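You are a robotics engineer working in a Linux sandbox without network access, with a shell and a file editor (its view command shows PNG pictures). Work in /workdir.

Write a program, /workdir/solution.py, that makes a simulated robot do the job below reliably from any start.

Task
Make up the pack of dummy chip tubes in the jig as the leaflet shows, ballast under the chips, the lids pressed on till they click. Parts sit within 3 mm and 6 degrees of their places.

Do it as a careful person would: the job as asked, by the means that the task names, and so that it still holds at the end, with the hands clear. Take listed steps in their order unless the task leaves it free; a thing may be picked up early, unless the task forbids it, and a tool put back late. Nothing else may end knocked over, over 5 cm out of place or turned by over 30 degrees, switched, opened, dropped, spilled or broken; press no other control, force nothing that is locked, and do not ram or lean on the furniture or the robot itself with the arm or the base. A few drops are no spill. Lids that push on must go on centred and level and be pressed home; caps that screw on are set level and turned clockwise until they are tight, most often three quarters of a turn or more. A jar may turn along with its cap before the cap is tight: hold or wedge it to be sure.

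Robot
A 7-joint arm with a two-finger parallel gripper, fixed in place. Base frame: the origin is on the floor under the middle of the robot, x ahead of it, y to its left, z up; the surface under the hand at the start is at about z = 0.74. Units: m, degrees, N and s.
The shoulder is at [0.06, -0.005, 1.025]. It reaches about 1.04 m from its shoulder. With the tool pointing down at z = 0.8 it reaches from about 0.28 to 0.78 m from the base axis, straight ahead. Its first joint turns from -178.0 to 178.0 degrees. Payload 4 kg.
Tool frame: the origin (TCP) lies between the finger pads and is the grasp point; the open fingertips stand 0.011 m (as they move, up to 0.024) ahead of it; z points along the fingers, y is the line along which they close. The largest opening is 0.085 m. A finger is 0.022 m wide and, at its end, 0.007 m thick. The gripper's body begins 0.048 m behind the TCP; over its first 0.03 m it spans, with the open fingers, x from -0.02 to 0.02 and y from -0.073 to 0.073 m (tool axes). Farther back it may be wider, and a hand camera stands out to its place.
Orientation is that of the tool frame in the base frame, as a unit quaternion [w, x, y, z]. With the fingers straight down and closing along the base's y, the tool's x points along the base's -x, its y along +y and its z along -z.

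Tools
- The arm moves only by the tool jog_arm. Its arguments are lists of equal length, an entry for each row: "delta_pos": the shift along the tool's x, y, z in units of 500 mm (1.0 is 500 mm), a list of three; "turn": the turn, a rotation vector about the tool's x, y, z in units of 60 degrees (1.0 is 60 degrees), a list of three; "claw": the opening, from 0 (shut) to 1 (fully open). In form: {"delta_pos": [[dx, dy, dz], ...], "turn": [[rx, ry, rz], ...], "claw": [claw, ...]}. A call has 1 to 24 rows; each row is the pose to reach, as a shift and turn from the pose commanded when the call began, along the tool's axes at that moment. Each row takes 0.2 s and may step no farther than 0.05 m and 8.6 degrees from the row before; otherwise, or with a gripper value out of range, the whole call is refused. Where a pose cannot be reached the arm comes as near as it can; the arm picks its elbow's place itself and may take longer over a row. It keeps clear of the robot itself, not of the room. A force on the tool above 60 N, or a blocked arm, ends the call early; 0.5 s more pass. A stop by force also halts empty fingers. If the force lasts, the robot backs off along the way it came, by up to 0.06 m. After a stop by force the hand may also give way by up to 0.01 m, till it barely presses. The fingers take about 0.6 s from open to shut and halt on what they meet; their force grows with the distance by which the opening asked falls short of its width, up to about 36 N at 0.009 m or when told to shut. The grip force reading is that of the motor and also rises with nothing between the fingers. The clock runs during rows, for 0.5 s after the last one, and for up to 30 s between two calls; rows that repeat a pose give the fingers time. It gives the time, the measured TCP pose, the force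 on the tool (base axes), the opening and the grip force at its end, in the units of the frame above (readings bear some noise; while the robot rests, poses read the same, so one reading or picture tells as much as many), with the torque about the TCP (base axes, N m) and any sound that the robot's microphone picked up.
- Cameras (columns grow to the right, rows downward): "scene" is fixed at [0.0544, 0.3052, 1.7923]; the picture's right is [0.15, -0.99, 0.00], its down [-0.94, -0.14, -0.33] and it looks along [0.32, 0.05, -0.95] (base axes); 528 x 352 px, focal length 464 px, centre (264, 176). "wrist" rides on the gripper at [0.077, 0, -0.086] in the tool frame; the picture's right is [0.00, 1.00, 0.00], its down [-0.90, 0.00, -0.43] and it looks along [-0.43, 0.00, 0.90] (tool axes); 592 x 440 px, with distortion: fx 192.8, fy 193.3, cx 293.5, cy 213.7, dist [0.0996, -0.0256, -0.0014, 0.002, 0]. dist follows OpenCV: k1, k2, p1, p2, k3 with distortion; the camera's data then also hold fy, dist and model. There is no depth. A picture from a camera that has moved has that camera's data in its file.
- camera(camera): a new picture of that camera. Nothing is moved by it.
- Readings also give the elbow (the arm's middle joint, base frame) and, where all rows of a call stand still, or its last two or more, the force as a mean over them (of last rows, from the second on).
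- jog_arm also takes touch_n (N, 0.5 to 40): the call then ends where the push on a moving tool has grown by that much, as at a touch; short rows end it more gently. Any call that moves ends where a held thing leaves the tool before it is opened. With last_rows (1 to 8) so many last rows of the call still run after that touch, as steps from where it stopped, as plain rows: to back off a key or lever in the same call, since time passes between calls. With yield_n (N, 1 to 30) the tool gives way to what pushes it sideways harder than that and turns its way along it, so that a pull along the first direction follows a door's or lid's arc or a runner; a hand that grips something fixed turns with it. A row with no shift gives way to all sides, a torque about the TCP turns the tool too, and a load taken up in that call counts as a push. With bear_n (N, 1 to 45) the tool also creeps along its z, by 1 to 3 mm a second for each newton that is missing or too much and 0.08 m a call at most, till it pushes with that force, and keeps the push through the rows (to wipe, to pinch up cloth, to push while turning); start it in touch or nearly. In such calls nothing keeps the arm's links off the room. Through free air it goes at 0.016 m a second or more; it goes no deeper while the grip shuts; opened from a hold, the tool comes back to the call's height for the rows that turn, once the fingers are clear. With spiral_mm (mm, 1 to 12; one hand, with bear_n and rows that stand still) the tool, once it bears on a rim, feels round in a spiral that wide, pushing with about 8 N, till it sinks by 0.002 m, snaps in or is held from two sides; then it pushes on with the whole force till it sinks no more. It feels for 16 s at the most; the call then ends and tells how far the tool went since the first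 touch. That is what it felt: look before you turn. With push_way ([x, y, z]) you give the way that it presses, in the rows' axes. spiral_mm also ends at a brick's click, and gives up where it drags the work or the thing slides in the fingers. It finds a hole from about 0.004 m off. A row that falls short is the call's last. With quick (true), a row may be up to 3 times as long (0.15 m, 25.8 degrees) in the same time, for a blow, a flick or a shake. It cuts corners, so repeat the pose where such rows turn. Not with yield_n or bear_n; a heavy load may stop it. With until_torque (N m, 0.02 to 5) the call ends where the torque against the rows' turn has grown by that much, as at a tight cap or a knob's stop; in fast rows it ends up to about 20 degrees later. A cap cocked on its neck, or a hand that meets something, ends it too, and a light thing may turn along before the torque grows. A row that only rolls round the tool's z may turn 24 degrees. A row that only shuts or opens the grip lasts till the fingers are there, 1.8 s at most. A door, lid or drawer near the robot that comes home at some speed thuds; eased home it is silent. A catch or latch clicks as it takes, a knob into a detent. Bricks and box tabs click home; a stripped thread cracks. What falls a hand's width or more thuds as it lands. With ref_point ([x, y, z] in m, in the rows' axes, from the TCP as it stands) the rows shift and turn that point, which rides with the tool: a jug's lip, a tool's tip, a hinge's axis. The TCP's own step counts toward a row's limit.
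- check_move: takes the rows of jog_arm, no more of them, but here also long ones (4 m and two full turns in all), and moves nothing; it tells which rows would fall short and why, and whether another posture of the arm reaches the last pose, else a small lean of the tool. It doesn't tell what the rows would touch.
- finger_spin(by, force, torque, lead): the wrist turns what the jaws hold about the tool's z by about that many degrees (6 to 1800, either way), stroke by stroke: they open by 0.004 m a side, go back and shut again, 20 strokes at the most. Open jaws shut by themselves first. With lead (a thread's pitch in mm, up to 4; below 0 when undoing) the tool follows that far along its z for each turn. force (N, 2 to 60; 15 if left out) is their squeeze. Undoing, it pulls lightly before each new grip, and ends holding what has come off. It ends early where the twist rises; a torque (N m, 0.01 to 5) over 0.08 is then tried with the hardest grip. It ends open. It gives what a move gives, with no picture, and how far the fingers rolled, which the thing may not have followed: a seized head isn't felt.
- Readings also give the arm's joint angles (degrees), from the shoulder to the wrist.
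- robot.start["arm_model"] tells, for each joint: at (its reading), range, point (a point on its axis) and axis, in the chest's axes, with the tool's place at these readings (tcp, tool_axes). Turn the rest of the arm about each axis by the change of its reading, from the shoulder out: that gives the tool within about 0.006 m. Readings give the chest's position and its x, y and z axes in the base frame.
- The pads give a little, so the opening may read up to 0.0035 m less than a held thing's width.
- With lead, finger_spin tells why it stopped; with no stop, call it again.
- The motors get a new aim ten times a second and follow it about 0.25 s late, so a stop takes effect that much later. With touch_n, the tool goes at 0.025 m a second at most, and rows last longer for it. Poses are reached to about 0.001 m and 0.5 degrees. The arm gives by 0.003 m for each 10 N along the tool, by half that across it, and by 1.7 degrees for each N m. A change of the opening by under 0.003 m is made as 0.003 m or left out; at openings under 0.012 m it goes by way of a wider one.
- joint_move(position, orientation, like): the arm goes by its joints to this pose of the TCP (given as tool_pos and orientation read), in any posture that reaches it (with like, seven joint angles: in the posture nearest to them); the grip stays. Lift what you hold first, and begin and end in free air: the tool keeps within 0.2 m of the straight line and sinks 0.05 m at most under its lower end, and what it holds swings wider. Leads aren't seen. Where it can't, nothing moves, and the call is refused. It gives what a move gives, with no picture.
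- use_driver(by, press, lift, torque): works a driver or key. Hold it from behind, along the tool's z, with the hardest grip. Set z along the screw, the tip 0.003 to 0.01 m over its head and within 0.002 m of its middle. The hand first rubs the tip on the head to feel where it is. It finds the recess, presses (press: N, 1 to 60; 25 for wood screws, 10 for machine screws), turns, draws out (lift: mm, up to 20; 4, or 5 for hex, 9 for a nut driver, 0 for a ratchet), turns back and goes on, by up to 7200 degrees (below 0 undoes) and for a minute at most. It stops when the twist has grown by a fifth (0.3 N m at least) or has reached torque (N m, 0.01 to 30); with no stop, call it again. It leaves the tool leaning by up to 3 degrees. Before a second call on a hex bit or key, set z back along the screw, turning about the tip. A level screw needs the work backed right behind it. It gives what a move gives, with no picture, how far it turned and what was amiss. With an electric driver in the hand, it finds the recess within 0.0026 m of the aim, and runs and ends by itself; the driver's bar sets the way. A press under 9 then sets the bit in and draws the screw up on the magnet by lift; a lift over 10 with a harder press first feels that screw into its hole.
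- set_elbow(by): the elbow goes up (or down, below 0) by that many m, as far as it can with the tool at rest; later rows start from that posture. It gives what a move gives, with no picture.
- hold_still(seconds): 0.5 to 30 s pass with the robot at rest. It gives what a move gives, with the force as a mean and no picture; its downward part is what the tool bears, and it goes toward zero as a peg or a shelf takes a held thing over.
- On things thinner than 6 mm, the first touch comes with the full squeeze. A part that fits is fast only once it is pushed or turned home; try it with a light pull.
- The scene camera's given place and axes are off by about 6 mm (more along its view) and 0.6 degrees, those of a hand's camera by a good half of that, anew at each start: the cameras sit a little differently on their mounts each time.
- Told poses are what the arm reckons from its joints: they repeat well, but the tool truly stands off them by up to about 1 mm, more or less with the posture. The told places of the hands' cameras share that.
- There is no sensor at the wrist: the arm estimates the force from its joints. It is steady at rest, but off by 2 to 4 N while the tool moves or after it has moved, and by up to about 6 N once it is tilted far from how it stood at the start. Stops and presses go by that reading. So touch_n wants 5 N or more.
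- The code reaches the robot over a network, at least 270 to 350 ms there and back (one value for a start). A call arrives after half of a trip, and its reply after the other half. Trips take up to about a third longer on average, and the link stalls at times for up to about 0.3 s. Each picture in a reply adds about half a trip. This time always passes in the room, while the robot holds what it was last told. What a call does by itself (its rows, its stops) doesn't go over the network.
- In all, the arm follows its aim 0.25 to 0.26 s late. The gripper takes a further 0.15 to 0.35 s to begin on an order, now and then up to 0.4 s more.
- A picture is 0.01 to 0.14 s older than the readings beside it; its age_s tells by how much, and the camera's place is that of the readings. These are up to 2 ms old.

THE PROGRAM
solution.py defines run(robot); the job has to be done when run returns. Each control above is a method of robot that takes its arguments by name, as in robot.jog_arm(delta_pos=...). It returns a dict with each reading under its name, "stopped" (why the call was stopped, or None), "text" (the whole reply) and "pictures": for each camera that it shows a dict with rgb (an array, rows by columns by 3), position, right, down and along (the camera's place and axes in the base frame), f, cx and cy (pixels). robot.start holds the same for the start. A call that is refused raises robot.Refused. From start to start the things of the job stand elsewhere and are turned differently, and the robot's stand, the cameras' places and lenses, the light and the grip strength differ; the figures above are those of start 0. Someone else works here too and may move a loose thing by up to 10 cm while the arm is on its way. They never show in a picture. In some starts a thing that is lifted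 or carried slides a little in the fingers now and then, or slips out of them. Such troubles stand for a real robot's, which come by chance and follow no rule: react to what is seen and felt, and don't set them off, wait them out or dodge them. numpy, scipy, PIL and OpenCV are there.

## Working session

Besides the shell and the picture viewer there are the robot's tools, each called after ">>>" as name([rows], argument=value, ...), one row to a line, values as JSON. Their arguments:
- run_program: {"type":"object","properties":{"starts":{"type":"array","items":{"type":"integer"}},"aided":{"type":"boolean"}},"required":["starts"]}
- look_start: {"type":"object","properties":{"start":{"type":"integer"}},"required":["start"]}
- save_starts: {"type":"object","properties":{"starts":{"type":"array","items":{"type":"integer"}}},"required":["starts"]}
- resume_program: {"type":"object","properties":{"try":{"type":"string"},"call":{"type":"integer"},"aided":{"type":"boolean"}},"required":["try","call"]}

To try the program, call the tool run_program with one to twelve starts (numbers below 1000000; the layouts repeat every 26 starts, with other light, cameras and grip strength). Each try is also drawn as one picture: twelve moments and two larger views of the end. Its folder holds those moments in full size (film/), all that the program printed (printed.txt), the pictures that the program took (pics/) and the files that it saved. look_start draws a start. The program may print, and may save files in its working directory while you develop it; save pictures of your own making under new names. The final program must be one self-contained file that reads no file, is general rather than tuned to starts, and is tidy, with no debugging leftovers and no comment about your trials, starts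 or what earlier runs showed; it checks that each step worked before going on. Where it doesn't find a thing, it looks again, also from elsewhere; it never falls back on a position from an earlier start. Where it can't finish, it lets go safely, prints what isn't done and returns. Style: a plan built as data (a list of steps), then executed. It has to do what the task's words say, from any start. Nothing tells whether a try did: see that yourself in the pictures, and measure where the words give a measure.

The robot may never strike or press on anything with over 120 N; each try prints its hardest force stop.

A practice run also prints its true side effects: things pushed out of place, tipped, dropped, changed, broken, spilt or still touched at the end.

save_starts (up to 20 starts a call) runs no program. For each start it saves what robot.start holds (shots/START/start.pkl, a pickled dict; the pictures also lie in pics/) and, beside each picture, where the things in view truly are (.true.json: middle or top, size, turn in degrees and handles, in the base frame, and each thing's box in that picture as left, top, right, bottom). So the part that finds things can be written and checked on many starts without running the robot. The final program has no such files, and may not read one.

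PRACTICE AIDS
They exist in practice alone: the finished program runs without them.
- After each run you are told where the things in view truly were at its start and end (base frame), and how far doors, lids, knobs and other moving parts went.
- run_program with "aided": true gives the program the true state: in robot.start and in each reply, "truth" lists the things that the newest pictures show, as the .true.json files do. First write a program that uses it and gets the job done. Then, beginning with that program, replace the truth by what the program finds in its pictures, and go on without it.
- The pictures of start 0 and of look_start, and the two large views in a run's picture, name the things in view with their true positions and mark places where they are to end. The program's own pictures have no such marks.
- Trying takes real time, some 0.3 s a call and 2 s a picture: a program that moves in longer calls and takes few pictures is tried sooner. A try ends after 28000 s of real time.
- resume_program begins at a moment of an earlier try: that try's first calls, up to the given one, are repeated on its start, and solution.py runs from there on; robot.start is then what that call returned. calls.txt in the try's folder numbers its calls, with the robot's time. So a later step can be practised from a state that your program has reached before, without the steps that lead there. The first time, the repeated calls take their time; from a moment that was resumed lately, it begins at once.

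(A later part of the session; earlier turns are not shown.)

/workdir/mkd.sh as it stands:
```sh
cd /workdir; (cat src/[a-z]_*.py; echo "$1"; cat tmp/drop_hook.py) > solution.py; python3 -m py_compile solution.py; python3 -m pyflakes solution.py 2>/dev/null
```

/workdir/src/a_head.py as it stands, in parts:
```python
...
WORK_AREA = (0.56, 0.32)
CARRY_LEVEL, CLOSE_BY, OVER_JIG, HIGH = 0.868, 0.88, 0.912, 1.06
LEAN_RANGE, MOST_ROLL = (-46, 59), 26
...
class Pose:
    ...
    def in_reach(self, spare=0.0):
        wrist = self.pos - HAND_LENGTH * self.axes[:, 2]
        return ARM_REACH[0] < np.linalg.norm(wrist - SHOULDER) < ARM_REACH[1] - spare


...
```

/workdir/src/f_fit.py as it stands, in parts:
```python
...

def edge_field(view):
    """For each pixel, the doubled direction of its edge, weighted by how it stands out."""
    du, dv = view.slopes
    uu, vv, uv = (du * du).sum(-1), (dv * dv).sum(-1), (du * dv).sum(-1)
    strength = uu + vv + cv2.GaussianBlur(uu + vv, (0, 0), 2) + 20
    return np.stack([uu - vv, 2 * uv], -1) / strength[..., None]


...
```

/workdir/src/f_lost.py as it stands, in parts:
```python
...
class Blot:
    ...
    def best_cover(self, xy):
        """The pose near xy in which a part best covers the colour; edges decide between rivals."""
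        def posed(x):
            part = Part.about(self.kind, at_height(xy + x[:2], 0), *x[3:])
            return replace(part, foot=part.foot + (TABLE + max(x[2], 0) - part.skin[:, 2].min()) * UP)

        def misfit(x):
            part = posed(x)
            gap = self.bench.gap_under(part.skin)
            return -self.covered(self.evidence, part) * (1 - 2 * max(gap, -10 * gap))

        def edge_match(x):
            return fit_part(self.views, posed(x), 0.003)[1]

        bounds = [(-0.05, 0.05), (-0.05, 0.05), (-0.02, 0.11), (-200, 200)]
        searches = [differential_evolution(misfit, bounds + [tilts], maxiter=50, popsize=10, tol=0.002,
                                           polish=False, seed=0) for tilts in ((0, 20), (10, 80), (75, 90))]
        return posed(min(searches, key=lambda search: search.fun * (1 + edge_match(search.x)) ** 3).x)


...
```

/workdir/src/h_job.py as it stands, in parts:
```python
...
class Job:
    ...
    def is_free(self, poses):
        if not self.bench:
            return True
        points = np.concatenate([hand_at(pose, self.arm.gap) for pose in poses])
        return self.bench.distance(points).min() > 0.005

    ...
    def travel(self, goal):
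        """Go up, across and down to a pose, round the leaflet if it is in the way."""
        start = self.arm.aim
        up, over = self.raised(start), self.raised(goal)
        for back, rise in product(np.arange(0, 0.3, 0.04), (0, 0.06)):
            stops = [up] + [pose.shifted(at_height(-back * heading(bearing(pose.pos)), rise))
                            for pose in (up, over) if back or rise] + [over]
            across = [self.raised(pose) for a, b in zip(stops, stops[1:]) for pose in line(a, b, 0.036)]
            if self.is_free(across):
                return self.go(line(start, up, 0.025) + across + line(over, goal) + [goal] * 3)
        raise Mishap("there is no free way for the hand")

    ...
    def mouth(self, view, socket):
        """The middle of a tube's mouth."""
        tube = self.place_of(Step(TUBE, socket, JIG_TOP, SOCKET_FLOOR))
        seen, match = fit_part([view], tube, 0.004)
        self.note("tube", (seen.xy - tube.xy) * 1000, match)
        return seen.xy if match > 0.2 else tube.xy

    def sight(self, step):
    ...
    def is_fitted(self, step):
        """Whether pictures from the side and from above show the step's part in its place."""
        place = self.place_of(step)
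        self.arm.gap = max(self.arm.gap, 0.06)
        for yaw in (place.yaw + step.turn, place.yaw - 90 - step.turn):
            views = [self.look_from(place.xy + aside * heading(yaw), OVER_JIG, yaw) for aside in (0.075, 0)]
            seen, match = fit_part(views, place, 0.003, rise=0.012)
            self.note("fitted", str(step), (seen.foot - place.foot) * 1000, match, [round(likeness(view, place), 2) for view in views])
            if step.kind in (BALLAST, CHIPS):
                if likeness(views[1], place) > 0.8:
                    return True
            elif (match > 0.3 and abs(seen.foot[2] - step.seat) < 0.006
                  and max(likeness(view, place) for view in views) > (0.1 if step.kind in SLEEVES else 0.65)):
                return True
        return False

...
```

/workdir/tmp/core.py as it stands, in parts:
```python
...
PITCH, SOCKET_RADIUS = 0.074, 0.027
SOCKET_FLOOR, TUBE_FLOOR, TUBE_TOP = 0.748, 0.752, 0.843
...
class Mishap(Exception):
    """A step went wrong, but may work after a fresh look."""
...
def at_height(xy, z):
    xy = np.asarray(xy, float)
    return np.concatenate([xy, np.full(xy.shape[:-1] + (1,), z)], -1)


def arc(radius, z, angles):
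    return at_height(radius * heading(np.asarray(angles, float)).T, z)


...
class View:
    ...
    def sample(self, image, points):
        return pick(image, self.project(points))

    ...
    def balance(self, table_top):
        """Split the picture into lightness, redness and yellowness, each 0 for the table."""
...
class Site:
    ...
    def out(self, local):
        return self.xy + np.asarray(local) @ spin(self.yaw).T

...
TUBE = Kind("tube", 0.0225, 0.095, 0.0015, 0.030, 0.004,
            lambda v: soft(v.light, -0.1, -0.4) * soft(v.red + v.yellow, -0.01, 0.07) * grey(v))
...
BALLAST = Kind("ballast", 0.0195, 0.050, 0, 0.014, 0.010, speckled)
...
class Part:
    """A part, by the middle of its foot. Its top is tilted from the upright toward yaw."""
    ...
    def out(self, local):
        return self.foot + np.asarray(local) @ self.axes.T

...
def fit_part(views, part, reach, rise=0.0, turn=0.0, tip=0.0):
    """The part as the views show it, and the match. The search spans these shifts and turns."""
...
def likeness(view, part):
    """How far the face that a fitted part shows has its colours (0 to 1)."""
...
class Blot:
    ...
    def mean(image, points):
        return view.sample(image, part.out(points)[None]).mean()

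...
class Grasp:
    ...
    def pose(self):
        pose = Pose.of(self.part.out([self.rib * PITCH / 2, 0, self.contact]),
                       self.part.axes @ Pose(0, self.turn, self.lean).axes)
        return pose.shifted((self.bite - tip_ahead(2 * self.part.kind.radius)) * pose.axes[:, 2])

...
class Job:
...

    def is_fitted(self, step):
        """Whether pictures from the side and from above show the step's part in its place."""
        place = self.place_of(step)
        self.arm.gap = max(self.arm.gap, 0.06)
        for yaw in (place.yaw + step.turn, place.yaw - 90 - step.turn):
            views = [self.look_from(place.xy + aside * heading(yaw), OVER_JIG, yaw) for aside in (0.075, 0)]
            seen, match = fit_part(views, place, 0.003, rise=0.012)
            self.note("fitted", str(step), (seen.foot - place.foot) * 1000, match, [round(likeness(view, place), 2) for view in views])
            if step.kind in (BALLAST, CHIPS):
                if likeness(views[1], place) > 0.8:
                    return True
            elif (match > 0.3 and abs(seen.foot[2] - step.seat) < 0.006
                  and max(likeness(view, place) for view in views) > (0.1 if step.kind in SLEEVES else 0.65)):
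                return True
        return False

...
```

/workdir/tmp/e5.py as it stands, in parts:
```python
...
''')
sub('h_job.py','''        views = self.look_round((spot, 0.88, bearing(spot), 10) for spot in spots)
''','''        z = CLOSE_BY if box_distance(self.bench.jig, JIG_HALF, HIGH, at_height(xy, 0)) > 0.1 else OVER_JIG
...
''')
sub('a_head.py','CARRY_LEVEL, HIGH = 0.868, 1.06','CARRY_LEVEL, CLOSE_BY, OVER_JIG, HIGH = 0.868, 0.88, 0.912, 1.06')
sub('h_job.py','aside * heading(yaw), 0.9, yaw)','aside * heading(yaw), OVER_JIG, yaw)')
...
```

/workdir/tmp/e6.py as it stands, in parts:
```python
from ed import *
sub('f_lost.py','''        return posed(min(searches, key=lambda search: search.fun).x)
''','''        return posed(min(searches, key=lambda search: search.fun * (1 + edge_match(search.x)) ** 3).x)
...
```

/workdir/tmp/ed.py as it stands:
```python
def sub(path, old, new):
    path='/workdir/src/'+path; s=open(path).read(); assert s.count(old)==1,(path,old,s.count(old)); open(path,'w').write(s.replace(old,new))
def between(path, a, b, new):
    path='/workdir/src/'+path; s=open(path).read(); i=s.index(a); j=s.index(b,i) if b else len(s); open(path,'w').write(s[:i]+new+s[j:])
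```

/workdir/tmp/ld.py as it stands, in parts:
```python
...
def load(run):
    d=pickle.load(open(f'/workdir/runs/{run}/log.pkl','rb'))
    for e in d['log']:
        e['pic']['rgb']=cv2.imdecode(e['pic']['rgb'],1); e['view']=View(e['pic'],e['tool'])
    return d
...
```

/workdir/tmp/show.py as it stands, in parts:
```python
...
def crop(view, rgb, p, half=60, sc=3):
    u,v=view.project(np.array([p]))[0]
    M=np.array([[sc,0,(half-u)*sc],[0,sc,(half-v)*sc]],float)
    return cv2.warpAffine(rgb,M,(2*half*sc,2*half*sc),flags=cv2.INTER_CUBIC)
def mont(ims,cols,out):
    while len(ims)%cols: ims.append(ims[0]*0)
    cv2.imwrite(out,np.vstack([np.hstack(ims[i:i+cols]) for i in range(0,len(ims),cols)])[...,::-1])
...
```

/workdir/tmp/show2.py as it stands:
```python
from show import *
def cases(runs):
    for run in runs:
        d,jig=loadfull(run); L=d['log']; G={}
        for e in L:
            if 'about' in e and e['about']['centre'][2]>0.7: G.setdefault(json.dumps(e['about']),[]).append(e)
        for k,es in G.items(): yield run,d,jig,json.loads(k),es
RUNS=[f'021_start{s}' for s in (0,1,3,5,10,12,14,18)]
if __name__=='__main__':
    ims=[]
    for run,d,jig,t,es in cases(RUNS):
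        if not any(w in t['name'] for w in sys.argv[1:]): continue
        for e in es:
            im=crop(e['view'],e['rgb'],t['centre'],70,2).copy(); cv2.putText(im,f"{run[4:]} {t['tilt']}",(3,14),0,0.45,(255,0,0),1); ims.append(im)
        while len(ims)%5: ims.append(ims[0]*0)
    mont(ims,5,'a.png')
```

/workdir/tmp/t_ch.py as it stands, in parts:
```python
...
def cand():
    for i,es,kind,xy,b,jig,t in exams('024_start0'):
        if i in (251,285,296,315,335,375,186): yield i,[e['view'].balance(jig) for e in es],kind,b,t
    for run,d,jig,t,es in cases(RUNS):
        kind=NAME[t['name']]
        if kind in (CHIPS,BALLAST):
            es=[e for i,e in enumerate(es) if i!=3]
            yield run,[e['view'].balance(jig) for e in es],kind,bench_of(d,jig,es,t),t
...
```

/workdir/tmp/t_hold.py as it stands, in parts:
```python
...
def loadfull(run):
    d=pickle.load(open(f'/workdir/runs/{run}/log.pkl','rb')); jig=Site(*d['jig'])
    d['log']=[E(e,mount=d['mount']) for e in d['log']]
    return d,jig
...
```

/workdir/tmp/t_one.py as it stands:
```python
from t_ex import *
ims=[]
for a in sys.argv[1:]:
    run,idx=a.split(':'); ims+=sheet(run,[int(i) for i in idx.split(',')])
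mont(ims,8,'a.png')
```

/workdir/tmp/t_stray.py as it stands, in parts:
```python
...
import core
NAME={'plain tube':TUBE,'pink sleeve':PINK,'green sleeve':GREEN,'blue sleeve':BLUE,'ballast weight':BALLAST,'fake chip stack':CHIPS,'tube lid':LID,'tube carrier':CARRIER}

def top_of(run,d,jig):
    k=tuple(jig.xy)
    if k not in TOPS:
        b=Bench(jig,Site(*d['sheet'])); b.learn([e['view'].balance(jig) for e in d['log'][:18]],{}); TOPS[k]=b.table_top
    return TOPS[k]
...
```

```bash
cd /workdir/tmp && cat > t_out.py <<'E'
from t_stray import *
import re
ims=[]
for run in ['025_start1','025_start7','024_start0','024_start3','023_start10','023_start14','023_start15','023_start17','020_start7','020_start19','019_start11','019_start12','019_start13','019_start16','019_start18']:
    d,jig=loadfull(run); L=d['log']; I=[i for i,e in enumerate(L) if e['tag']=='is_fitted' and e['step'] and e['step'][0] in ('ballast','chip stack')]
    top_of(run,d,jig); out=[]
    for i in I[::2]:
        kind=KINDS[L[i]['step'][0]]; xy=jig.out([L[i]['step'][1]*PITCH,0]); V=[L[j]['view'].balance(jig) for j in (i,i+1)]
        place=Part(kind,at_height(xy,0.752 if kind is BALLAST else 0.802))
        lk=likeness(V[1],place)
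        if lk<0.8: continue
        r=[float(v.sample(kind.looks(v),(arc(R,TUBE_TOP,range(0,360,10))+at_height(xy,0))[None]).mean()) for R in (0.0235,0.026) for v in V]
        z=[t['centre'][2] for t in L[i+1]['truth'] if NAME.get(t['name']) is kind and np.hypot(*(t['centre'][:2]-xy))<0.03]
        bad=z and max(z)>0.825
        out.append(f"{'BAD' if bad else ''}{kind.name[0]}{np.round(r,2)}".replace(' ',' ').replace('0.','.'))
        if bad or max(r)>0.15: print('   ',run,i,kind.name,z,np.round(r,2)); ims+=[crop(v,L[j]['rgb'],at_height(xy,0.843),60,2) for v,j in zip(V,(i,i+1))]
    print(run,*out,flush=True)
mont(ims,6,'a.png')
E
python3 t_out.py; cd ..; cat runs/0{19,20,23}*/notes.txt | grep -a " tube \[" | grep -av "grasp\|examine" | awk '{print $NF}' | sort -n | awk '{a[NR]=$1} END{print NR,a[1],a[2],a[3],a[10],a[int(NR/2)]}'
```

```text
    025_start1 70 ballast [0.777] [0.44 0.22 0.1  0.  ]
    025_start1 100 ballast [0.777] [0.62 0.29 0.32 0.  ]
    025_start1 104 ballast [0.868] [0.78 0.52 0.7  0.41]
    025_start1 113 chip stack [0.853] [0.74 0.4  0.36 0.35]
    025_start1 119 chip stack [0.82] [0.02 0.   0.18 0.01]
025_start1 b[.44 .22 .1  .  ] b[.62 .29 .32 .  ] BADb[.78 .52 .7  .41] BADc[.74 .4  .36 .35] c[.02 .   .18 .01]
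    025_start7 62 ballast [0.777] [0.45 0.24 0.12 0.  ]
    025_start7 71 ballast [0.777] [0.6  0.41 0.3  0.  ]
    025_start7 77 ballast [0.777] [0.48 0.13 0.24 0.  ]
    025_start7 108 chip stack [0.854] [0.51 0.69 0.42 0.35]
    025_start7 112 chip stack [0.853] [0.4  0.4  0.34 0.36]
025_start7 b[.45 .24 .12 .  ] b[.6  .41 .3  .  ] b[.48 .13 .24 .  ] BADc[.51 .69 .42 .35] BADc[.4  .4  .34 .36] c[.   .   .   .02]
    024_start0 194 ballast [0.777] [0.59 0.38 0.22 0.01]
    024_start0 200 ballast [0.777] [0.54 0.2  0.29 0.04]
    024_start0 225 ballast [0.777] [0.82 0.34 0.34 0.02]
    024_start0 259 chip stack [0.82] [0.05 0.   0.21 0.01]
024_start0 b[.59 .38 .22 .01] b[.54 .2  .29 .04] b[.82 .34 .34 .02] c[.05 .   .21 .01] c[.02 .   .06 .01] c[.   .   .   .03]
    024_start3 114 ballast [0.777] [0.3  0.18 0.1  0.01]
    024_start3 120 ballast [0.777] [0.42 0.21 0.26 0.  ]
    024_start3 126 ballast [0.777] [0.55 0.3  0.39 0.03]
    024_start3 132 chip stack [0.82] [0.04 0.   0.22 0.04]
024_start3 b[.3  .18 .1  .01] b[.42 .21 .26 .  ] b[.55 .3  .39 .03] c[.04 .   .22 .04] c[.02 .02 .05 .04] c[.   .01 .   .03]
    023_start10 103 ballast [0.777] [0.32 0.1  0.13 0.  ]
    023_start10 109 ballast [0.777] [0.54 0.06 0.23 0.  ]
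    023_start10 115 ballast [0.777] [0.68 0.24 0.41 0.  ]
    023_start10 121 chip stack [0.82] [0.12 0.   0.22 0.04]
023_start10 b[.32 .1  .13 .  ] b[.54 .06 .23 .  ] b[.68 .24 .41 .  ] c[.12 .   .22 .04] c[.   .05 .03 .08] c[.   .   .   .05]
    023_start14 62 ballast [0.777] [0.46 0.25 0.1  0.01]
    023_start14 68 ballast [0.777] [0.56 0.3  0.24 0.01]
    023_start14 74 ballast [0.777] [0.42 0.16 0.29 0.01]
    023_start14 80 chip stack [0.82] [0.02 0.   0.21 0.01]
023_start14 b[.46 .25 .1  .01] b[.56 .3  .24 .01] b[.42 .16 .29 .01] c[.02 .   .21 .01] c[.01 .01 .03 .02] c[.   .01 .   .02]
    023_start15 91 ballast [0.777] [0.4  0.3  0.21 0.01]
    023_start15 97 ballast [0.777] [0.44 0.1  0.3  0.01]
    023_start15 103 ballast [0.777] [0.55 0.21 0.33 0.02]
    023_start15 109 chip stack [0.82] [0.08 0.   0.23 0.08]
023_start15 b[.4  .3  .21 .01] b[.44 .1  .3  .01] b[.55 .21 .33 .02] c[.08 .   .23 .08] c[.03 .06 .03 .08] c[.   .   .   .02]
    023_start17 68 ballast [0.777] [0.41 0.21 0.17 0.02]
    023_start17 94 ballast [0.777] [0.52 0.26 0.14 0.01]
    023_start17 100 ballast [0.777] [0.5  0.32 0.22 0.  ]
    023_start17 106 chip stack [0.82] [0.07 0.   0.22 0.  ]
023_start17 b[.41 .21 .17 .02] b[.52 .26 .14 .01] b[.5  .32 .22 .  ] c[.07 .   .22 .  ] c[.   .   .02 .02] c[.   .   .   .01]
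    020_start7 62 ballast [0.777] [0.34 0.1  0.14 0.  ]
    020_start7 68 ballast [0.777] [0.43 0.1  0.2  0.  ]
    020_start7 74 ballast [0.777] [0.47 0.22 0.21 0.  ]
    020_start7 80 chip stack [0.82] [0.03 0.   0.2  0.02]
020_start7 b[.34 .1  .14 .  ] b[.43 .1  .2  .  ] b[.47 .22 .21 .  ] c[.03 .   .2  .02] c[.   .   .01 .02] c[.   .   .   .01]
    020_start19 68 ballast [0.777] [0.43 0.13 0.07 0.  ]
    020_start19 74 ballast [0.777] [0.5  0.26 0.17 0.  ]
    020_start19 82 ballast [0.777] [0.63 0.16 0.42 0.  ]
    020_start19 88 chip stack [0.82] [0.13 0.   0.2  0.01]
020_start19 b[.43 .13 .07 .  ] b[.5  .26 .17 .  ] b[.63 .16 .42 .  ] c[.13 .   .2  .01] c[.   .   .04 .01] c[.   .   .   .01]
    019_start11 62 ballast [0.777] [0.42 0.31 0.1  0.  ]
    019_start11 68 ballast [0.777] [0.51 0.19 0.22 0.02]
    019_start11 74 ballast [0.777] [0.8  0.32 0.48 0.03]
    019_start11 80 chip stack [0.82] [0.2  0.   0.22 0.  ]
019_start11 b[.42 .31 .1  .  ] b[.51 .19 .22 .02] b[.8  .32 .48 .03] c[.2  .   .22 .  ] c[.01 .02 .06 .02] c[.   .   .   .01]
    019_start12 82 ballast [0.777] [0.4  0.13 0.1  0.01]
    019_start12 88 ballast [0.777] [0.52 0.08 0.22 0.01]
    019_start12 96 ballast [0.777] [0.65 0.34 0.26 0.  ]
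    019_start12 102 chip stack [0.82] [0.1  0.01 0.22 0.02]
019_start12 b[.4  .13 .1  .01] b[.52 .08 .22 .01] b[.65 .34 .26 .  ] c[.1  .01 .22 .02] c[.02 .   .07 .02] c[.   .   .   .01]
    019_start13 64 ballast [0.777] [0.38 0.17 0.1  0.01]
    019_start13 70 ballast [0.777] [0.48 0.18 0.15 0.01]
    019_start13 78 ballast [0.777] [0.41 0.22 0.22 0.01]
    019_start13 84 chip stack [0.82] [0.09 0.   0.2  0.01]
019_start13 b[.38 .17 .1  .01] b[.48 .18 .15 .01] b[.41 .22 .22 .01] c[.09 .   .2  .01] c[.   .   .01 .01] c[.   .   .   .01]
    019_start16 100 ballast [0.777] [0.4 0.2 0.1 0. ]
    019_start16 106 ballast [0.777] [0.55 0.21 0.18 0.  ]
    019_start16 112 ballast [0.777] [0.56 0.31 0.31 0.  ]
    019_start16 118 chip stack [0.82] [0.18 0.   0.22 0.01]
019_start16 b[.4 .2 .1 . ] b[.55 .21 .18 .  ] b[.56 .31 .31 .  ] c[.18 .   .22 .01] c[.   .   .02 .03] c[.   .   .   .02]
    019_start18 64 ballast [0.777] [0.5  0.24 0.13 0.  ]
    019_start18 70 ballast [0.777] [0.56 0.3  0.29 0.01]
    019_start18 76 ballast [0.777] [0.64 0.29 0.28 0.  ]
    019_start18 82 chip stack [0.82] [0.08 0.   0.22 0.02]
019_start18 b[.5  .24 .13 .  ] b[.56 .3  .29 .01] b[.64 .29 .28 .  ] c[.08 .   .22 .02] c[.03 .01 .05 .04] c[.   .   .   .02]
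199 0.3264 0.3328 0.3328 0.3709 0.5771
```

View /workdir/tmp/a.png

```text
read_image /workdir/tmp/a.png failed: ret.returncode=1, ret.stderr=b'convert: the picture is 1440x5040 pixels; each side may be at most 4096\n'
```

```bash
cd /workdir/tmp && cat > e7.py <<'E'
from ed import *
sub('f_fit.py','''def edge_field(view):''','''def lies_inside(view, part):
    """Whether a view from above shows the part in its tube, and nothing of it over the rim."""
    rim = at_height(part.xy, 0) + arc(TUBE.radius + 0.0035, TUBE_TOP, range(0, 360, 10))
    return likeness(view, part) > 0.8 and view.sample(part.kind.looks(view), rim[None]).mean() < 0.17


def edge_field(view):''')
sub('h_job.py','if likeness(views[1], place) > 0.8:','if lies_inside(views[1], place):')
sub('h_job.py','''        return seen.xy if match > 0.2 else tube.xy
''','''        if match < 0.25:
            raise Mishap("the tube's mouth is not seen")
        return seen.xy
''')
E
python3 e7.py; cd ..;  sh mkd.sh "DROP_SEED=1; DROP_OVER=0.9; DROP_P=dict(tube=0.0,sleeve=0.3,ballast=0.6,stack=0.6,lid=0.7,carrier=0)"
```

```text
(no output)
```

>>> run_program(starts=[1,7], aided=true)

```text
start 1: the program ran to its end; ended at 742 s after 353 calls; force stops 0; side effects: tubes ballast2 on the floor; picture: runs/026_start1/film.png
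truly, at the start (base frame, m): plain tube middle [0.643, 0.492, 0.787], turned 16.0 degrees; pink sleeve middle [0.584, 0.584, 0.774], turned -66.0 degrees; ballast weight middle [0.462, -0.214, 0.765], turned -158.0 degrees; fake chip stack middle [0.406, 0.018, 0.758], turned 71.0 degrees; plain tube middle [0.488, 0.364, 0.787], turned 12.0 degrees; green sleeve middle [0.511, 0.451, 0.774], turned 15.0 degrees; ballast weight middle [0.58, -0.026, 0.765], turned -47.0 degrees; fake chip stack middle [0.643, 0.092, 0.758], turned 54.0 degrees; plain tube middle [0.631, 0.331, 0.787], turned 135.0 degrees; blue sleeve middle [0.437, 0.546, 0.774], turned -5.0 degrees; ballast weight middle [0.63, 0.205, 0.765], turned 13.0 degrees; fake chip stack middle [0.4, -0.111, 0.758], turned -136.0 degrees; tube carrier middle [0.473, 0.208, 0.754], turned 78.0 degrees; tube lid middle [0.386, -0.192, 0.748], turned -9.0 degrees; tube lid middle [0.609, -0.097, 0.748], turned 91.0 degrees; tube lid middle [0.757, -0.233, 0.748], turned 74.0 degrees
truly, at the end (base frame, m): plain tube middle [0.569, 0.111, 0.8], turned 45.0 degrees; pink sleeve middle [0.568, 0.255, 0.791], turned -72.0 degrees; ballast weight middle [0.567, 0.255, 0.777], turned -78.0 degrees; fake chip stack middle [0.406, 0.018, 0.758], turned 71.0 degrees; plain tube middle [0.568, 0.255, 0.795], turned 35.0 degrees; green sleeve middle [0.567, 0.181, 0.791], turned 33.0 degrees; ballast weight middle [0.567, 0.181, 0.777], turned 6.0 degrees; fake chip stack middle [0.688, 0.08, 0.758], turned 53.0 degrees; plain tube middle [0.567, 0.18, 0.795], turned 168.0 degrees; blue sleeve middle [0.569, 0.111, 0.795], turned 10.0 degrees; ballast weight middle [0.189, 0.462, 0.02], turned -29.0 degrees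; fake chip stack middle [0.4, -0.111, 0.758], turned -136.0 degrees; tube carrier middle [0.473, 0.208, 0.754], turned 78.0 degrees; tube lid middle [0.386, -0.192, 0.748], turned -9.0 degrees; tube lid middle [0.609, -0.097, 0.748], turned 91.0 degrees; tube lid middle [0.757, -0.233, 0.748], turned 74.0 degrees
ballast (right): FORCED over the jig
ballast (right): no ballast was found that the hand can take
Stopped: a ballast is missing. Not done: ballast (right), chip stack (left), chip stack (middle), chip stack (right), carrier (middle), lid (left), lid (middle), lid (right).

start 7: the program ran to its end; ended at 1814 s after 863 calls; force stops 0; side effects: none; picture: runs/026_start7/film.png
truly, at the start (base frame, m): plain tube middle [0.585, 0.528, 0.787], turned 1.0 degrees; pink sleeve middle [0.71, 0.21, 0.774], turned -158.0 degrees; ballast weight middle [0.64, -0.187, 0.765], turned -73.0 degrees; fake chip stack middle [0.713, 0.125, 0.758], turned 160.0 degrees; plain tube middle [0.726, 0.46, 0.787], turned 133.0 degrees; green sleeve middle [0.646, 0.354, 0.774], turned -174.0 degrees; ballast weight middle [0.711, 0.041, 0.765], turned -10.0 degrees; fake chip stack middle [0.718, -0.11, 0.758], turned -144.0 degrees; plain tube middle [0.457, 0.241, 0.787], turned 12.0 degrees; blue sleeve middle [0.451, 0.415, 0.774], turned 83.0 degrees; ballast weight middle [0.514, 0.007, 0.765], turned -121.0 degrees; fake chip stack middle [0.789, -0.133, 0.758], turned -101.0 degrees; tube carrier middle [0.545, 0.296, 0.754], turned -89.0 degrees; tube lid middle [0.501, -0.085, 0.748], turned -86.0 degrees; tube lid middle [0.523, -0.25, 0.748], turned -9.0 degrees; tube lid middle [0.586, -0.068, 0.748], turned 93.0 degrees
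truly, at the end (base frame, m): pink sleeve middle [0.617, 0.255, 0.791], turned -95.0 degrees; green sleeve middle [0.618, 0.181, 0.791], turned -144.0 degrees; blue sleeve middle [0.618, 0.106, 0.791], turned 100.0 degrees; tube carrier middle [0.617, 0.18, 0.839], turned -90.0 degrees; tube lid middle [0.617, 0.254, 0.839], turned -15.0 degrees; tube lid middle [0.618, 0.18, 0.839], turned 76.0 degrees; tube lid middle [0.618, 0.106, 0.839], turned 158.0 degrees; tube pack leaflet middle [0.886, 0.151, 0.873], turned -95.0 degrees
tube (right): the fingers missed the tube
ballast (middle): FORCED at the sight pose
chip stack (left): FORCED over the jig
chip stack (left): the fingers missed the chip stack
chip stack (middle): FORCED over the jig
chip stack (right): the arm fell short
chip stack (right): FORCED at the sight pose
chip stack (right): the arm fell short
lid (middle): FORCED at the sight pose
The pack is made up.
```

```bash
cd /workdir; cat > tmp/nt.sh <<'E'
grep -a -A${3:-600} "$2" $1/notes.txt | grep -av " pic [0-9]* " | grep -av " \(see\|tube\|held\|hold\|entry\|down\) [-\[0-9bclpgtFT]" | grep -av "grasp.* 0.0 pose [-0-9.]* -*0.0 -*0.0 lean 0 " | cut -c1-190
E
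sh tmp/nt.sh runs/026_start1 "MISHAP FORCED" ; echo; sh tmp/nt.sh runs/026_start7 "MISHAP FORCED" | grep -av fitted; grep -a -B6 "fingers missed" runs/026_start7/notes.txt | cut -c1-200
```

```text
t490/17 MISHAP FORCED over the jig
t498/17 fitted ballast (right) [ 2.6 -1.  -2.8] 0.2605 [0.87, 0.85]
t506/17 fitted ballast (right) [  1.325   1.65  -11.6  ] 0.2501 [1.0, 0.85]
t542/20 survey 7 8
t558 STOP/HEARD  thud, thud [0.6007 0.1011 0.912 ] [0.5175 0.1782 0.9122] 0.0601
t560/27 examine ballast [0.5908 0.0998] (array([0.5683, 0.1121, 0.7759]), 81, np.float64(18.2))
t581/28 set_down [0.6868 0.0798] 0.0 -29.9734 0.0 17.6003
t596/29 MISHAP no ballast was found that the hand can take
t605/29 fitted ballast (right) [ -3.   -2.7 -12.4] 0.3202 [0.55, 0.52]
t614/29 fitted ballast (right) [3.35  0.425 1.   ] 0.2915 [0.58, 0.65]
t650/33 survey 7 8
t690/38 survey 7 8
t732/44 survey 7 8
t742 STOP/HEARD   [0.6709 0.4563 0.9602] [0.6702 0.455  1.0392] 0.0605

t554/28 MISHAP FORCED at the sight pose
t637/29 MISHAP FORCED over the jig
t719/33 survey 7 7
t735/37 examine chip stack [0.5981 0.3732] (array([0.597 , 0.3732, 0.758 ]), 0, 0.0)
t756/38 MISHAP the fingers missed the chip stack
t838/41 survey 7 7
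t854/46 examine chip stack [0.5928 0.3754] (array([0.5973, 0.372 , 0.7596]), -112, np.float64(89.8))
t903/49 grasp chip stack [ 0.7886 -0.1324] 0.0 pose 30.1467 10.0 -0.0 lean 10 0.032 0.008 0.057 13.1985
t913/49 set_down [ 0.7163 -0.1195] 0.0 30.2498 10.0 13.1975
t949/50 MISHAP FORCED over the jig
t1015/53 survey 5 6
t1031/59 examine chip stack [0.5928 0.3762] (array([0.5968, 0.3724, 0.7595]), -110, np.float64(90.0))
t1051/66 examine chip stack [0.6206 0.1765] (array([0.6205, 0.1768, 0.8444]), -29, np.float64(20.7))
t1070/73 examine chip stack [0.6205 0.1768] (array([0.6203, 0.1776, 0.8454]), -33, np.float64(19.5))
t1083/74 grasp chip stack [0.6203 0.1776] 19.5252 pose -48.8624 0.0 -0.0 lean 19.5252 0.032 0.008 0.065 12.5338
t1089/74 set_down [0.4966 0.1207] 0.0 -49.2865 19.5252 13.0546
t1155/81 examine chip stack [0.5968 0.3724] (array([0.5979, 0.3723, 0.7597]), -116, np.float64(89.4))
t1164/82 grasp chip stack [0.5979 0.3723] 89.3588 pose 32.4644 0.0 -0.0 lean -89.3588 0.032 0.008 0.065 1.3467
t1175/82 set_down [0.5369 0.4606] 90 33.0909 0.6412 3.705
t1204/88 examine chip stack [0.5369 0.4606] (array([0.5366, 0.4645, 0.7596]), 257, np.float64(90.4))
t1213/88 grasp chip stack [0.5366 0.4645] 90.3521 pose 37.5298 48.0 0.0 lean -42.3521 0.032 0.008 0.065 10.9247
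t1224/89 set_down [0.5369 0.4606] 0.0 96.7206 -42.3521 10.7851
t1243 STOP/HEARD   [0.5284 0.4723 0.7812] [0.5308 0.4676 0.8936] 0.0575
t1243/89 MISHAP the arm fell short
t1248 STOP/HEARD   [0.5308 0.4676 0.8936] [0.5285 0.4659 0.9152] 0.0575
t1304/92 survey 5 5
t1329 STOP/HEARD  thud [0.6174 0.029  0.9148] [0.6174 0.0289 0.9147] 0.0575
t1329/92 MISHAP FORCED at the sight pose
t1380/95 survey 5 5
t1398/101 examine chip stack [0.6737 0.041 ] (array([0.6734, 0.0392, 0.7595]), 189, np.float64(90.1))
t1417/106 examine chip stack [0.6734 0.0392] (array([0.6733, 0.0389, 0.7595]), 190, np.float64(89.9))
t1425/107 grasp chip stack [0.6733 0.0389] 89.8886 pose 6.2151 -0.0 -0.0 lean -89.8886 0.004 0.008 0.065 1.5344
t1436/108 set_down [ 0.6764 -0.0195] 90 6.0896 0.1114 3.5498
t1464/115 examine chip stack [ 0.6764 -0.0195] (array([ 0.6787, -0.0204,  0.7596]), 180, np.float64(90.3))
t1474/116 grasp chip stack [ 0.6787 -0.0204] 90.2894 pose 1.3083 48.0 0.0 lean -42.2894 0.032 0.008 0.065 10.4773
t1485/116 set_down [ 0.6764 -0.0195] 0.0 -87.8415 -42.2894 10.3926
t1509 STOP/HEARD   [ 0.6774 -0.0333  0.7833] [ 0.6761 -0.0275  0.8922] 0.0567
t1509/116 MISHAP the arm fell short
t1510 STOP/HEARD   [ 0.6761 -0.0275  0.8922] [ 0.675  -0.0274  0.9003] 0.0567
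t1565/118 survey 5 5
t1697/121 press snap [ 0.0015  0.0003 -0.    ] [-1.9, 0.7, 3.1]
t1722/121 MISHAP FORCED at the sight pose
t1756/122 press snap [ 0.0014  0.0005 -0.0002] [-3.0, -2.0, 2.0]
t1809/122 press snap [ 0.0018  0.0007 -0.0001] [-1.9, -0.1, 3.3]
t216/12 fitted tube (middle) [ 0.8 -0.2  1.2] 0.4701 [0.98, 0.85]
t221/12 pic 36 aim_anew
t221/12 see tube 0.4746 [-0.0006 -0.0006  0.    ]
t221/12 grasp tube [0.7255 0.4601] 0.0 pose 30.2489 30.0 -0.0 lean 30 0.073 0.008 0.063 11.1975
t229/12 pic 37 grab
t229/12 held 1.5767 0.1427 0.0416 0.1
t232/12 MISHAP the fingers missed the tube
--
t735/37 examine chip stack [0.5981 0.3732] (array([0.597 , 0.3732, 0.758 ]), 0, 0.0)
t743/38 pic 131 aim_anew
t743/38 see chip stack 0.4389 [0.0019 0.0065 0.    ]
t743/38 grasp chip stack [0.5988 0.3798] 0.0 pose 29.6323 0.0 -0.0 lean 0 0.032 0.008 0.057 18.1963
t754/38 pic 132 grab
t754/38 held 7.6886 0.2968 0.04 16.1
t756/38 MISHAP the fingers missed the chip stack
```

View /workdir/runs/026_start1/film.png

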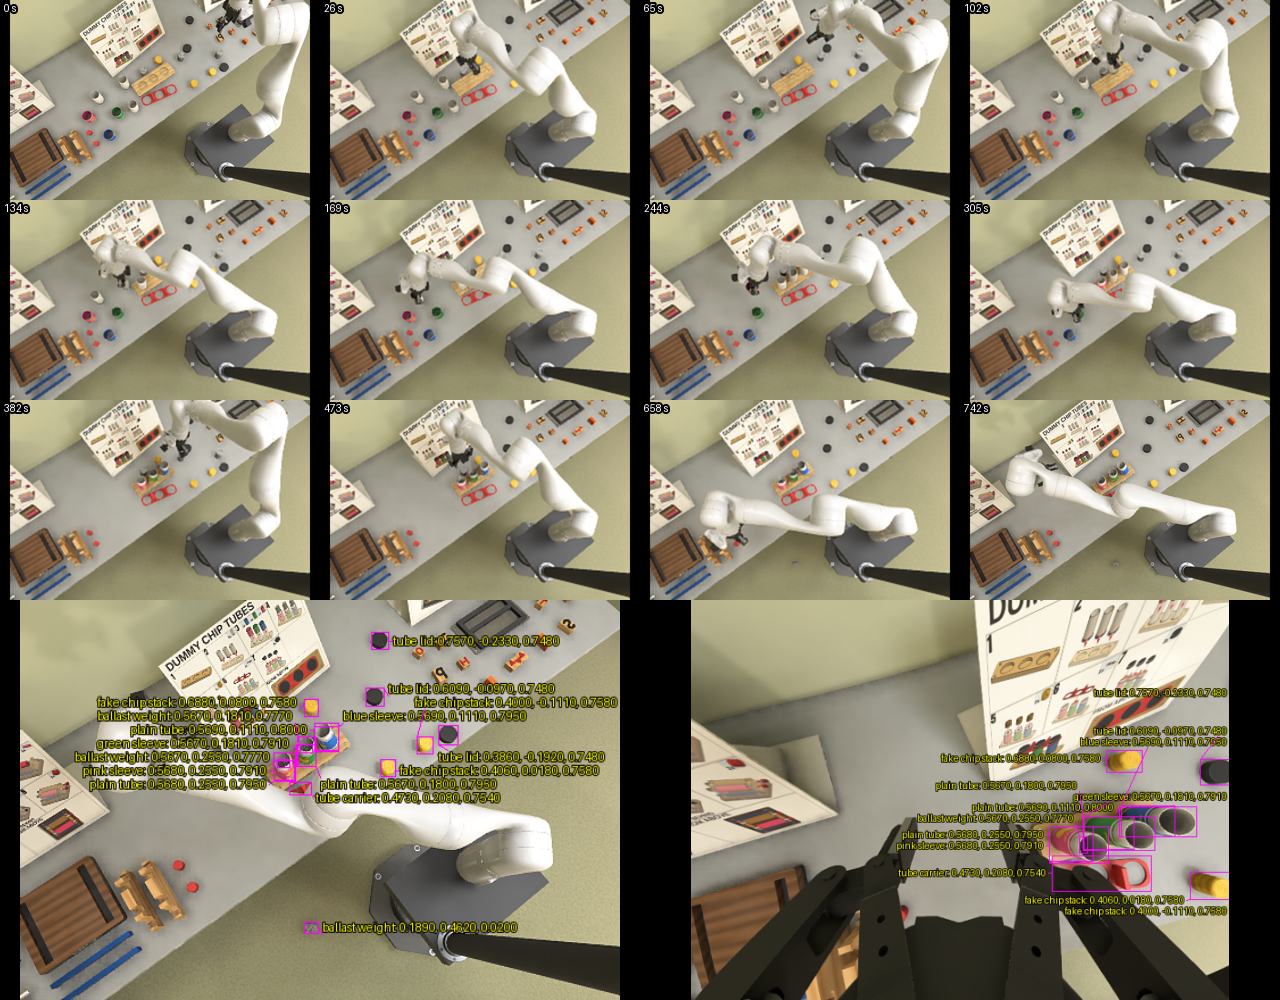

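```bash
cd /workdir && grep -n -a " 12[0-4][0-9]\.[0-9]" runs/026_start7/calls.txt | cut -c1-260 | head -20; python3 - <<'E'
import pickle
d=pickle.load(open('runs/026_start7/log.pkl','rb'))
for i,e in enumerate(d['log']):
    if 1200<e['t']<1275 or 1460<e['t']<1530: print(i,e['tag'],round(e['t']),e['joints'])
d=pickle.load(open('runs/024_start0/log.pkl','rb'))
for i,e in enumerate(d['log']):
    if 800<e['t']<870 or 1170<e['t']<1230: print(i,e['tag'],round(e['t']),e['joints'])
print([ (j['range']) for j in pickle.load(open('shots/0/start.pkl','rb'))['arm_model']['joints']])
E
```

```text
584:584 1200.6 s jog_arm
585:585 1201.1 s camera
586:586 1203.8 s jog_arm
587:587 1204.1 s camera
588:588 1213.1 s jog_arm
589:589 1214.3 s jog_arm
590:590 1220.0 s jog_arm
591:591 1221.2 s jog_arm
592:592 1223.6 s jog_arm
593:593 1223.9 s camera
594:594 1229.8 s jog_arm
595:595 1235.1 s jog_arm
596:596 1237.7 s jog_arm
597:597 1240.0 s jog_arm
598:598 1243.3 s jog_arm
599:599 1248.4 s jog_arm
213 examine 1201 [70.6, 44.8, 33.2, 75.5, -27.8, 56.9, 14.4]
214 examine 1204 [64.1, 41.1, 34.0, 83.2, -27.8, 53.7, 16.5]
215 grab 1224 [-2.1, 69.1, -49.6, 99.6, -31.8, -4.0, 98.5]
216 is_fitted 1257 [6.5, 41.3, -7.6, 71.3, 5.6, 67.7, 75.4]
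217 is_fitted 1260 [-1.3, 40.2, -8.0, 73.5, 5.8, 66.7, 82.8]
218 is_fitted 1265 [17.9, 40.8, 13.3, 72.4, -9.0, 67.8, -4.3]
219 is_fitted 1268 [20.9, 31.7, 13.2, 89.6, -7.6, 59.5, -5.8]
220 survey 1273 [51.3, 41.4, -1.1, 62.8, 2.1, 66.2, -5.3]
258 examine 1461 [24.4, 35.8, 27.7, 86.1, -20.5, 52.7, 15.2]
259 examine 1464 [17.1, 32.6, 29.4, 92.3, -20.9, 50.0, 17.6]
260 grab 1485 [-23.5, 55.9, -28.4, 121.3, -16.2, -43.7, 33.6]
261 is_fitted 1518 [5.8, 41.6, -8.9, 71.2, 6.3, 67.8, 74.6]
262 is_fitted 1521 [-2.1, 40.5, -9.2, 73.5, 6.4, 66.7, 82.0]
263 is_fitted 1526 [17.1, 40.8, 12.0, 72.5, -8.7, 67.4, -4.8]
264 is_fitted 1529 [19.8, 31.8, 11.9, 89.6, -7.4, 59.3, -6.2]
148 examine 801 [82.5, 30.6, 12.5, 98.4, -8.0, 41.9, 0.3]
149 examine 804 [92.4, 25.3, 8.8, 107.8, -4.4, 37.3, -3.6]
150 examine 807 [84.6, 21.0, 11.6, 115.3, -5.4, 34.2, -2.7]
151 grab 830 [71.7, 73.7, 3.9, 37.2, -7.2, 104.0, -5.4]
152 aim_anew 862 [41.6, 47.7, -56.4, 87.8, 41.6, 67.3, -9.6]
204 examine 1171 [-9.9, 46.2, -43.9, 81.5, 38.7, 57.2, -29.4]
205 examine 1174 [-20.9, 42.8, -44.0, 88.1, 37.7, 53.5, -29.4]
206 grab 1196 [37.6, 64.9, 17.8, 73.8, 41.1, 53.6, -121.5]
207 is_fitted 1227 [21.7, 39.6, -21.6, 80.2, 15.9, 62.8, 89.2]Traceback (most recent call last):
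  File "<stdin>", line 8, in <module>
KeyError: 'joints'
```

```bash
cd /workdir && sh tmp/nt.sh runs/026_start7 "MISHAP the fingers missed the tube" 60 | head -20; python3 - <<'E'
import pickle
d=pickle.load(open('runs/026_start7/log.pkl','rb'))
for i in (36,37,52,53,56):
    e=d['log'][i]; print(i,e['tag'],round(e['t']),[(t['centre'],t.get('tilt')) for t in e['truth'] if t['name']=='plain tube'])
E
```

```text
t232/12 MISHAP the fingers missed the tube
t239/13 fitted tube (right) [  3.85    0.975 -15.3  ] 0.1823 [0.0, 0.0]
t247/13 fitted tube (right) [-3.25  -2.675 -2.2  ] 0.1493 [0.0, 0.0]
t283/17 survey 14 14
t317/23 set_down [0.5169 0.4806] 0.0 30.6838 40.0 10.1932
t369/24 fitted tube (right) [ 0.1 -0.2  0.4] 0.4632 [0.94, 0.87]
t410/25 fitted pink sleeve (left) [ 0.1 -0.2  0. ] 0.5273 [0.66, 0.0]
36 aim_anew 221 [([0.726, 0.46, 0.787], 0), ([0.617, 0.254, 0.795], 0)]
37 grab 229 [([0.771, 0.507, 0.787], 0), ([0.617, 0.254, 0.795], 0)]
52 examine 291 [([0.771, 0.507, 0.787], 0), ([0.617, 0.254, 0.795], 0)]
53 examine 294 [([0.771, 0.507, 0.787], 0), ([0.617, 0.254, 0.795], 0)]
56 aim_anew 309 [([0.771, 0.507, 0.787], 0), ([0.617, 0.254, 0.795], 0)]
```

```bash
cd /workdir/tmp && cat > e8.py <<'E'
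from ed import *
sub('a_head.py','0.868, 0.88, 0.912, 1.06','0.868, 0.88, 0.922, 1.06')
sub('f_lost.py','''        def edge_match(x):
            return fit_part(self.views, posed(x), 0.003)[1]
''','''        def merit(search):
            part = posed(search.x)
            match = fit_part(self.views, part, 0.003)[1]
            return -search.fun * (1 + match - 0.1 * (part.tilt < 20)) ** 3
''')
sub('f_lost.py','posed(min(searches, key=lambda search: search.fun * (1 + edge_match(search.x)) ** 3).x)','posed(max(searches, key=merit).x)')
sub('h_job.py','for back, rise in product(np.arange(0, 0.3, 0.04), (0, 0.06)):','for spare, back, rise in product((0, -0.1), np.arange(0, 0.3, 0.04), (0, 0.06)):')
sub('h_job.py','            if self.is_free(across):','            if all(pose.in_reach(spare) for pose in across) and self.is_free(across):')
E
python3 e8.py; python3 t_ex.py 026_start7; python3 t_one.py 026_start7:127,159,186  024_start0:251,296,315 022_start3:48,94; cd ..;  sh mkd.sh "DROP_SEED=2; DROP_OVER=0.35; DROP_P=dict(tube=0.5,sleeve=0.4,ballast=0.3,stack=0.2,lid=0.8,carrier=0.7)"
```

```text
026_start7 52 tube ((0.771, 0.507, 0.787), 0)
026_start7 127 chip stack ((0.597, 0.372, 0.76), 90)
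026_start7 155 chip stack ((0.598, 0.372, 0.76), 90)
026_start7 191 chip stack ((0.621, 0.178, 0.853), 37)
026_start7 211 chip stack ((0.538, 0.465, 0.759), 90)
026_start7 247 chip stack ((0.675, 0.037, 0.76), 90)
026_start7 256 chip stack ((0.678, -0.021, 0.759), 90)
026_start7 127 chip stack ([0.597, 0.372, 0.76], 90) | [-0.5  0.5 -0.3] -114 90 | 0.32 0.29 0.31 sil 0.82 tilt 90
024_start0 251 chip stack ([0.671, 0.095, 0.758], 180) | [-1.1 -0.4  0. ] 0 0 | 0.55 0.38 0.22 sil 0.87 tilt 0
024_start0 296 chip stack ([0.352, 0.534, 0.759], 90) | [-0.8 -0.8  0.6] -27 90 | 0.30 0.26 0.34 sil 0.83 tilt 90
024_start0 315 chip stack ([0.352, 0.535, 0.759], 90) | [ 0.4 -1.3  0.6] 327 90 | 0.29 0.24 0.32 sil 0.83 tilt 90
022_start3 48 tube ([0.607, 0.379, 0.787], 0) | [-2.   0.6  0.5] 0 0 | 0.34 0.25 0.16 sil 0.76 tilt 2 0.40 0.40 0.27 0.26 0.39 0.39
022_start3 94 green sleeve ([0.608, 0.386, 0.774], 0) | [-0.6  0.6  0. ] 0 0 | 0.45 0.30 0.18 sil 0.85 tilt 0 0.46 0.47 0.44 0.48 0.45 0.45
```

>>> run_program(starts=[2,9], aided=true)

```text
start 2: the program ran to its end; ended at 805 s after 373 calls; force stops 0; side effects: none; picture: runs/027_start2/film.png
truly, at the start (base frame, m): plain tube middle [0.445, 0.43, 0.787], turned 117.0 degrees; pink sleeve middle [0.413, 0.525, 0.774], turned 18.0 degrees; ballast weight middle [0.683, 0.062, 0.765], turned 1.0 degrees; fake chip stack middle [0.604, -0.109, 0.758], turned -39.0 degrees; plain tube middle [0.742, 0.644, 0.787], turned -149.0 degrees; green sleeve middle [0.763, 0.506, 0.774], turned 4.0 degrees; ballast weight middle [0.653, 0.183, 0.765], turned 173.0 degrees; fake chip stack middle [0.404, 0.288, 0.758], turned 27.0 degrees; plain tube middle [0.539, 0.461, 0.787], turned -76.0 degrees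; blue sleeve middle [0.572, 0.618, 0.774], turned -73.0 degrees; ballast weight middle [0.522, 0.076, 0.765], turned 79.0 degrees; fake chip stack middle [0.54, -0.033, 0.758], turned -2.0 degrees; tube carrier middle [0.486, 0.267, 0.754], turned -96.0 degrees; tube lid middle [0.461, -0.098, 0.748], turned 104.0 degrees; tube lid middle [0.41, 0.003, 0.748], turned 175.0 degrees; tube lid middle [0.769, -0.092, 0.748], turned -81.0 degrees
truly, at the end (base frame, m): plain tube middle [0.567, 0.28, 0.795], turned -158.0 degrees; pink sleeve middle [0.567, 0.355, 0.791], turned 26.0 degrees; ballast weight middle [0.683, 0.062, 0.765], turned 1.0 degrees; fake chip stack middle [0.604, -0.109, 0.758], turned -39.0 degrees; plain tube middle [0.567, 0.206, 0.795], turned -161.0 degrees; green sleeve middle [0.825, 0.51, 0.774], turned 3.0 degrees; ballast weight middle [0.653, 0.183, 0.765], turned 173.0 degrees; plain tube middle [0.567, 0.355, 0.795], turned -57.0 degrees; blue sleeve middle [0.572, 0.618, 0.774], turned -73.0 degrees; ballast weight middle [0.522, 0.076, 0.765], turned 79.0 degrees; fake chip stack middle [0.54, -0.033, 0.758], turned -2.0 degrees; tube carrier middle [0.486, 0.267, 0.754], turned -96.0 degrees; tube lid middle [0.461, -0.098, 0.748], turned 104.0 degrees; tube lid middle [0.41, 0.003, 0.748], turned 175.0 degrees; tube lid middle [0.769, -0.092, 0.748], turned -81.0 degrees; tube pack leaflet middle [0.839, 0.239, 0.873], turned -95.0 degrees
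tube (left): FORCED at the lift
tube (middle): FORCED over the jig
tube (right): FORCED at the lift
green sleeve (middle): the fingers missed the green sleeve
Stopped: there is no free place on the table. Not done: green sleeve (middle), blue sleeve (right), ballast (left), ballast (middle), ballast (right), chip stack (left), chip stack (middle), chip stack (right), carrier (middle), lid (left), lid (middle), lid (right).

start 9: the program ran to its end; ended at 2663 s after 1253 calls; force stops 0; side effects: none; picture: runs/027_start9/film.png
truly, at the start (base frame, m): plain tube middle [0.742, 0.433, 0.787], turned 170.0 degrees; pink sleeve middle [0.635, 0.161, 0.774], turned -137.0 degrees; ballast weight middle [0.378, 0.054, 0.765], turned 52.0 degrees; fake chip stack middle [0.534, -0.041, 0.758], turned -114.0 degrees; plain tube middle [0.633, 0.465, 0.787], turned 171.0 degrees; green sleeve middle [0.536, 0.285, 0.774], turned 78.0 degrees; ballast weight middle [0.484, -0.113, 0.765], turned 136.0 degrees; fake chip stack middle [0.398, -0.026, 0.758], turned 164.0 degrees; plain tube middle [0.651, 0.073, 0.787], turned 102.0 degrees; blue sleeve middle [0.422, 0.39, 0.774], turned -35.0 degrees; ballast weight middle [0.607, -0.016, 0.765], turned -58.0 degrees; fake chip stack middle [0.465, -0.234, 0.758], turned -57.0 degrees; tube carrier middle [0.456, 0.171, 0.754], turned 92.0 degrees; tube lid middle [0.363, -0.206, 0.748], turned 123.0 degrees; tube lid middle [0.655, -0.129, 0.748], turned 156.0 degrees; tube lid middle [0.806, -0.187, 0.748], turned 93.0 degrees
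truly, at the end (base frame, m): plain tube middle [0.567, 0.13, 0.795], turned -161.0 degrees; pink sleeve middle [0.568, 0.205, 0.791], turned -51.0 degrees; fake chip stack middle [0.567, 0.055, 0.82], turned -90.0 degrees; green sleeve middle [0.567, 0.13, 0.791], turned -74.0 degrees; fake chip stack middle [0.567, 0.129, 0.82], turned -70.0 degrees; plain tube middle [0.567, 0.055, 0.795], turned -168.0 degrees; blue sleeve middle [0.567, 0.055, 0.791], turned -17.0 degrees; tube carrier middle [0.567, 0.13, 0.839], turned 90.0 degrees; tube lid middle [0.051, -0.208, 0.054], turned 61.0 degrees; tube lid middle [0.568, 0.204, 0.839], turned 176.0 degrees; tube lid middle [0.803, -0.184, 0.748], turned 100.0 degrees; slotted side middle [0.482, 0.64, 0.787], turned -90.0 degrees; slotted side middle [0.492, 0.7, 0.787], turned -90.0 degrees; spindle cap middle [0.447, 0.58, 0.751], turned -90.0 degrees; spindle cap middle [0.517, 0.58, 0.751], turned -90.0 degrees; notched bar middle [0.442, 0.87, 0.751], turned -90.0 degrees
tube (left): FORCED at the lift
tube (middle): FORCED at the lift
tube (right): FORCED at the lift
green sleeve (middle): FORCED over the jig
ballast (middle): the ballast slipped out of the fingers
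chip stack (left): FORCED at the sight pose
chip stack (left): the fingers missed the chip stack
carrier (middle): FORCED at the lift
lid (left): FORCED at the lift
lid (middle): FORCED at the lift
lid (middle): the lid slipped out of the fingers
Stopped: a lid is missing. Not done: lid (middle), lid (right).
```

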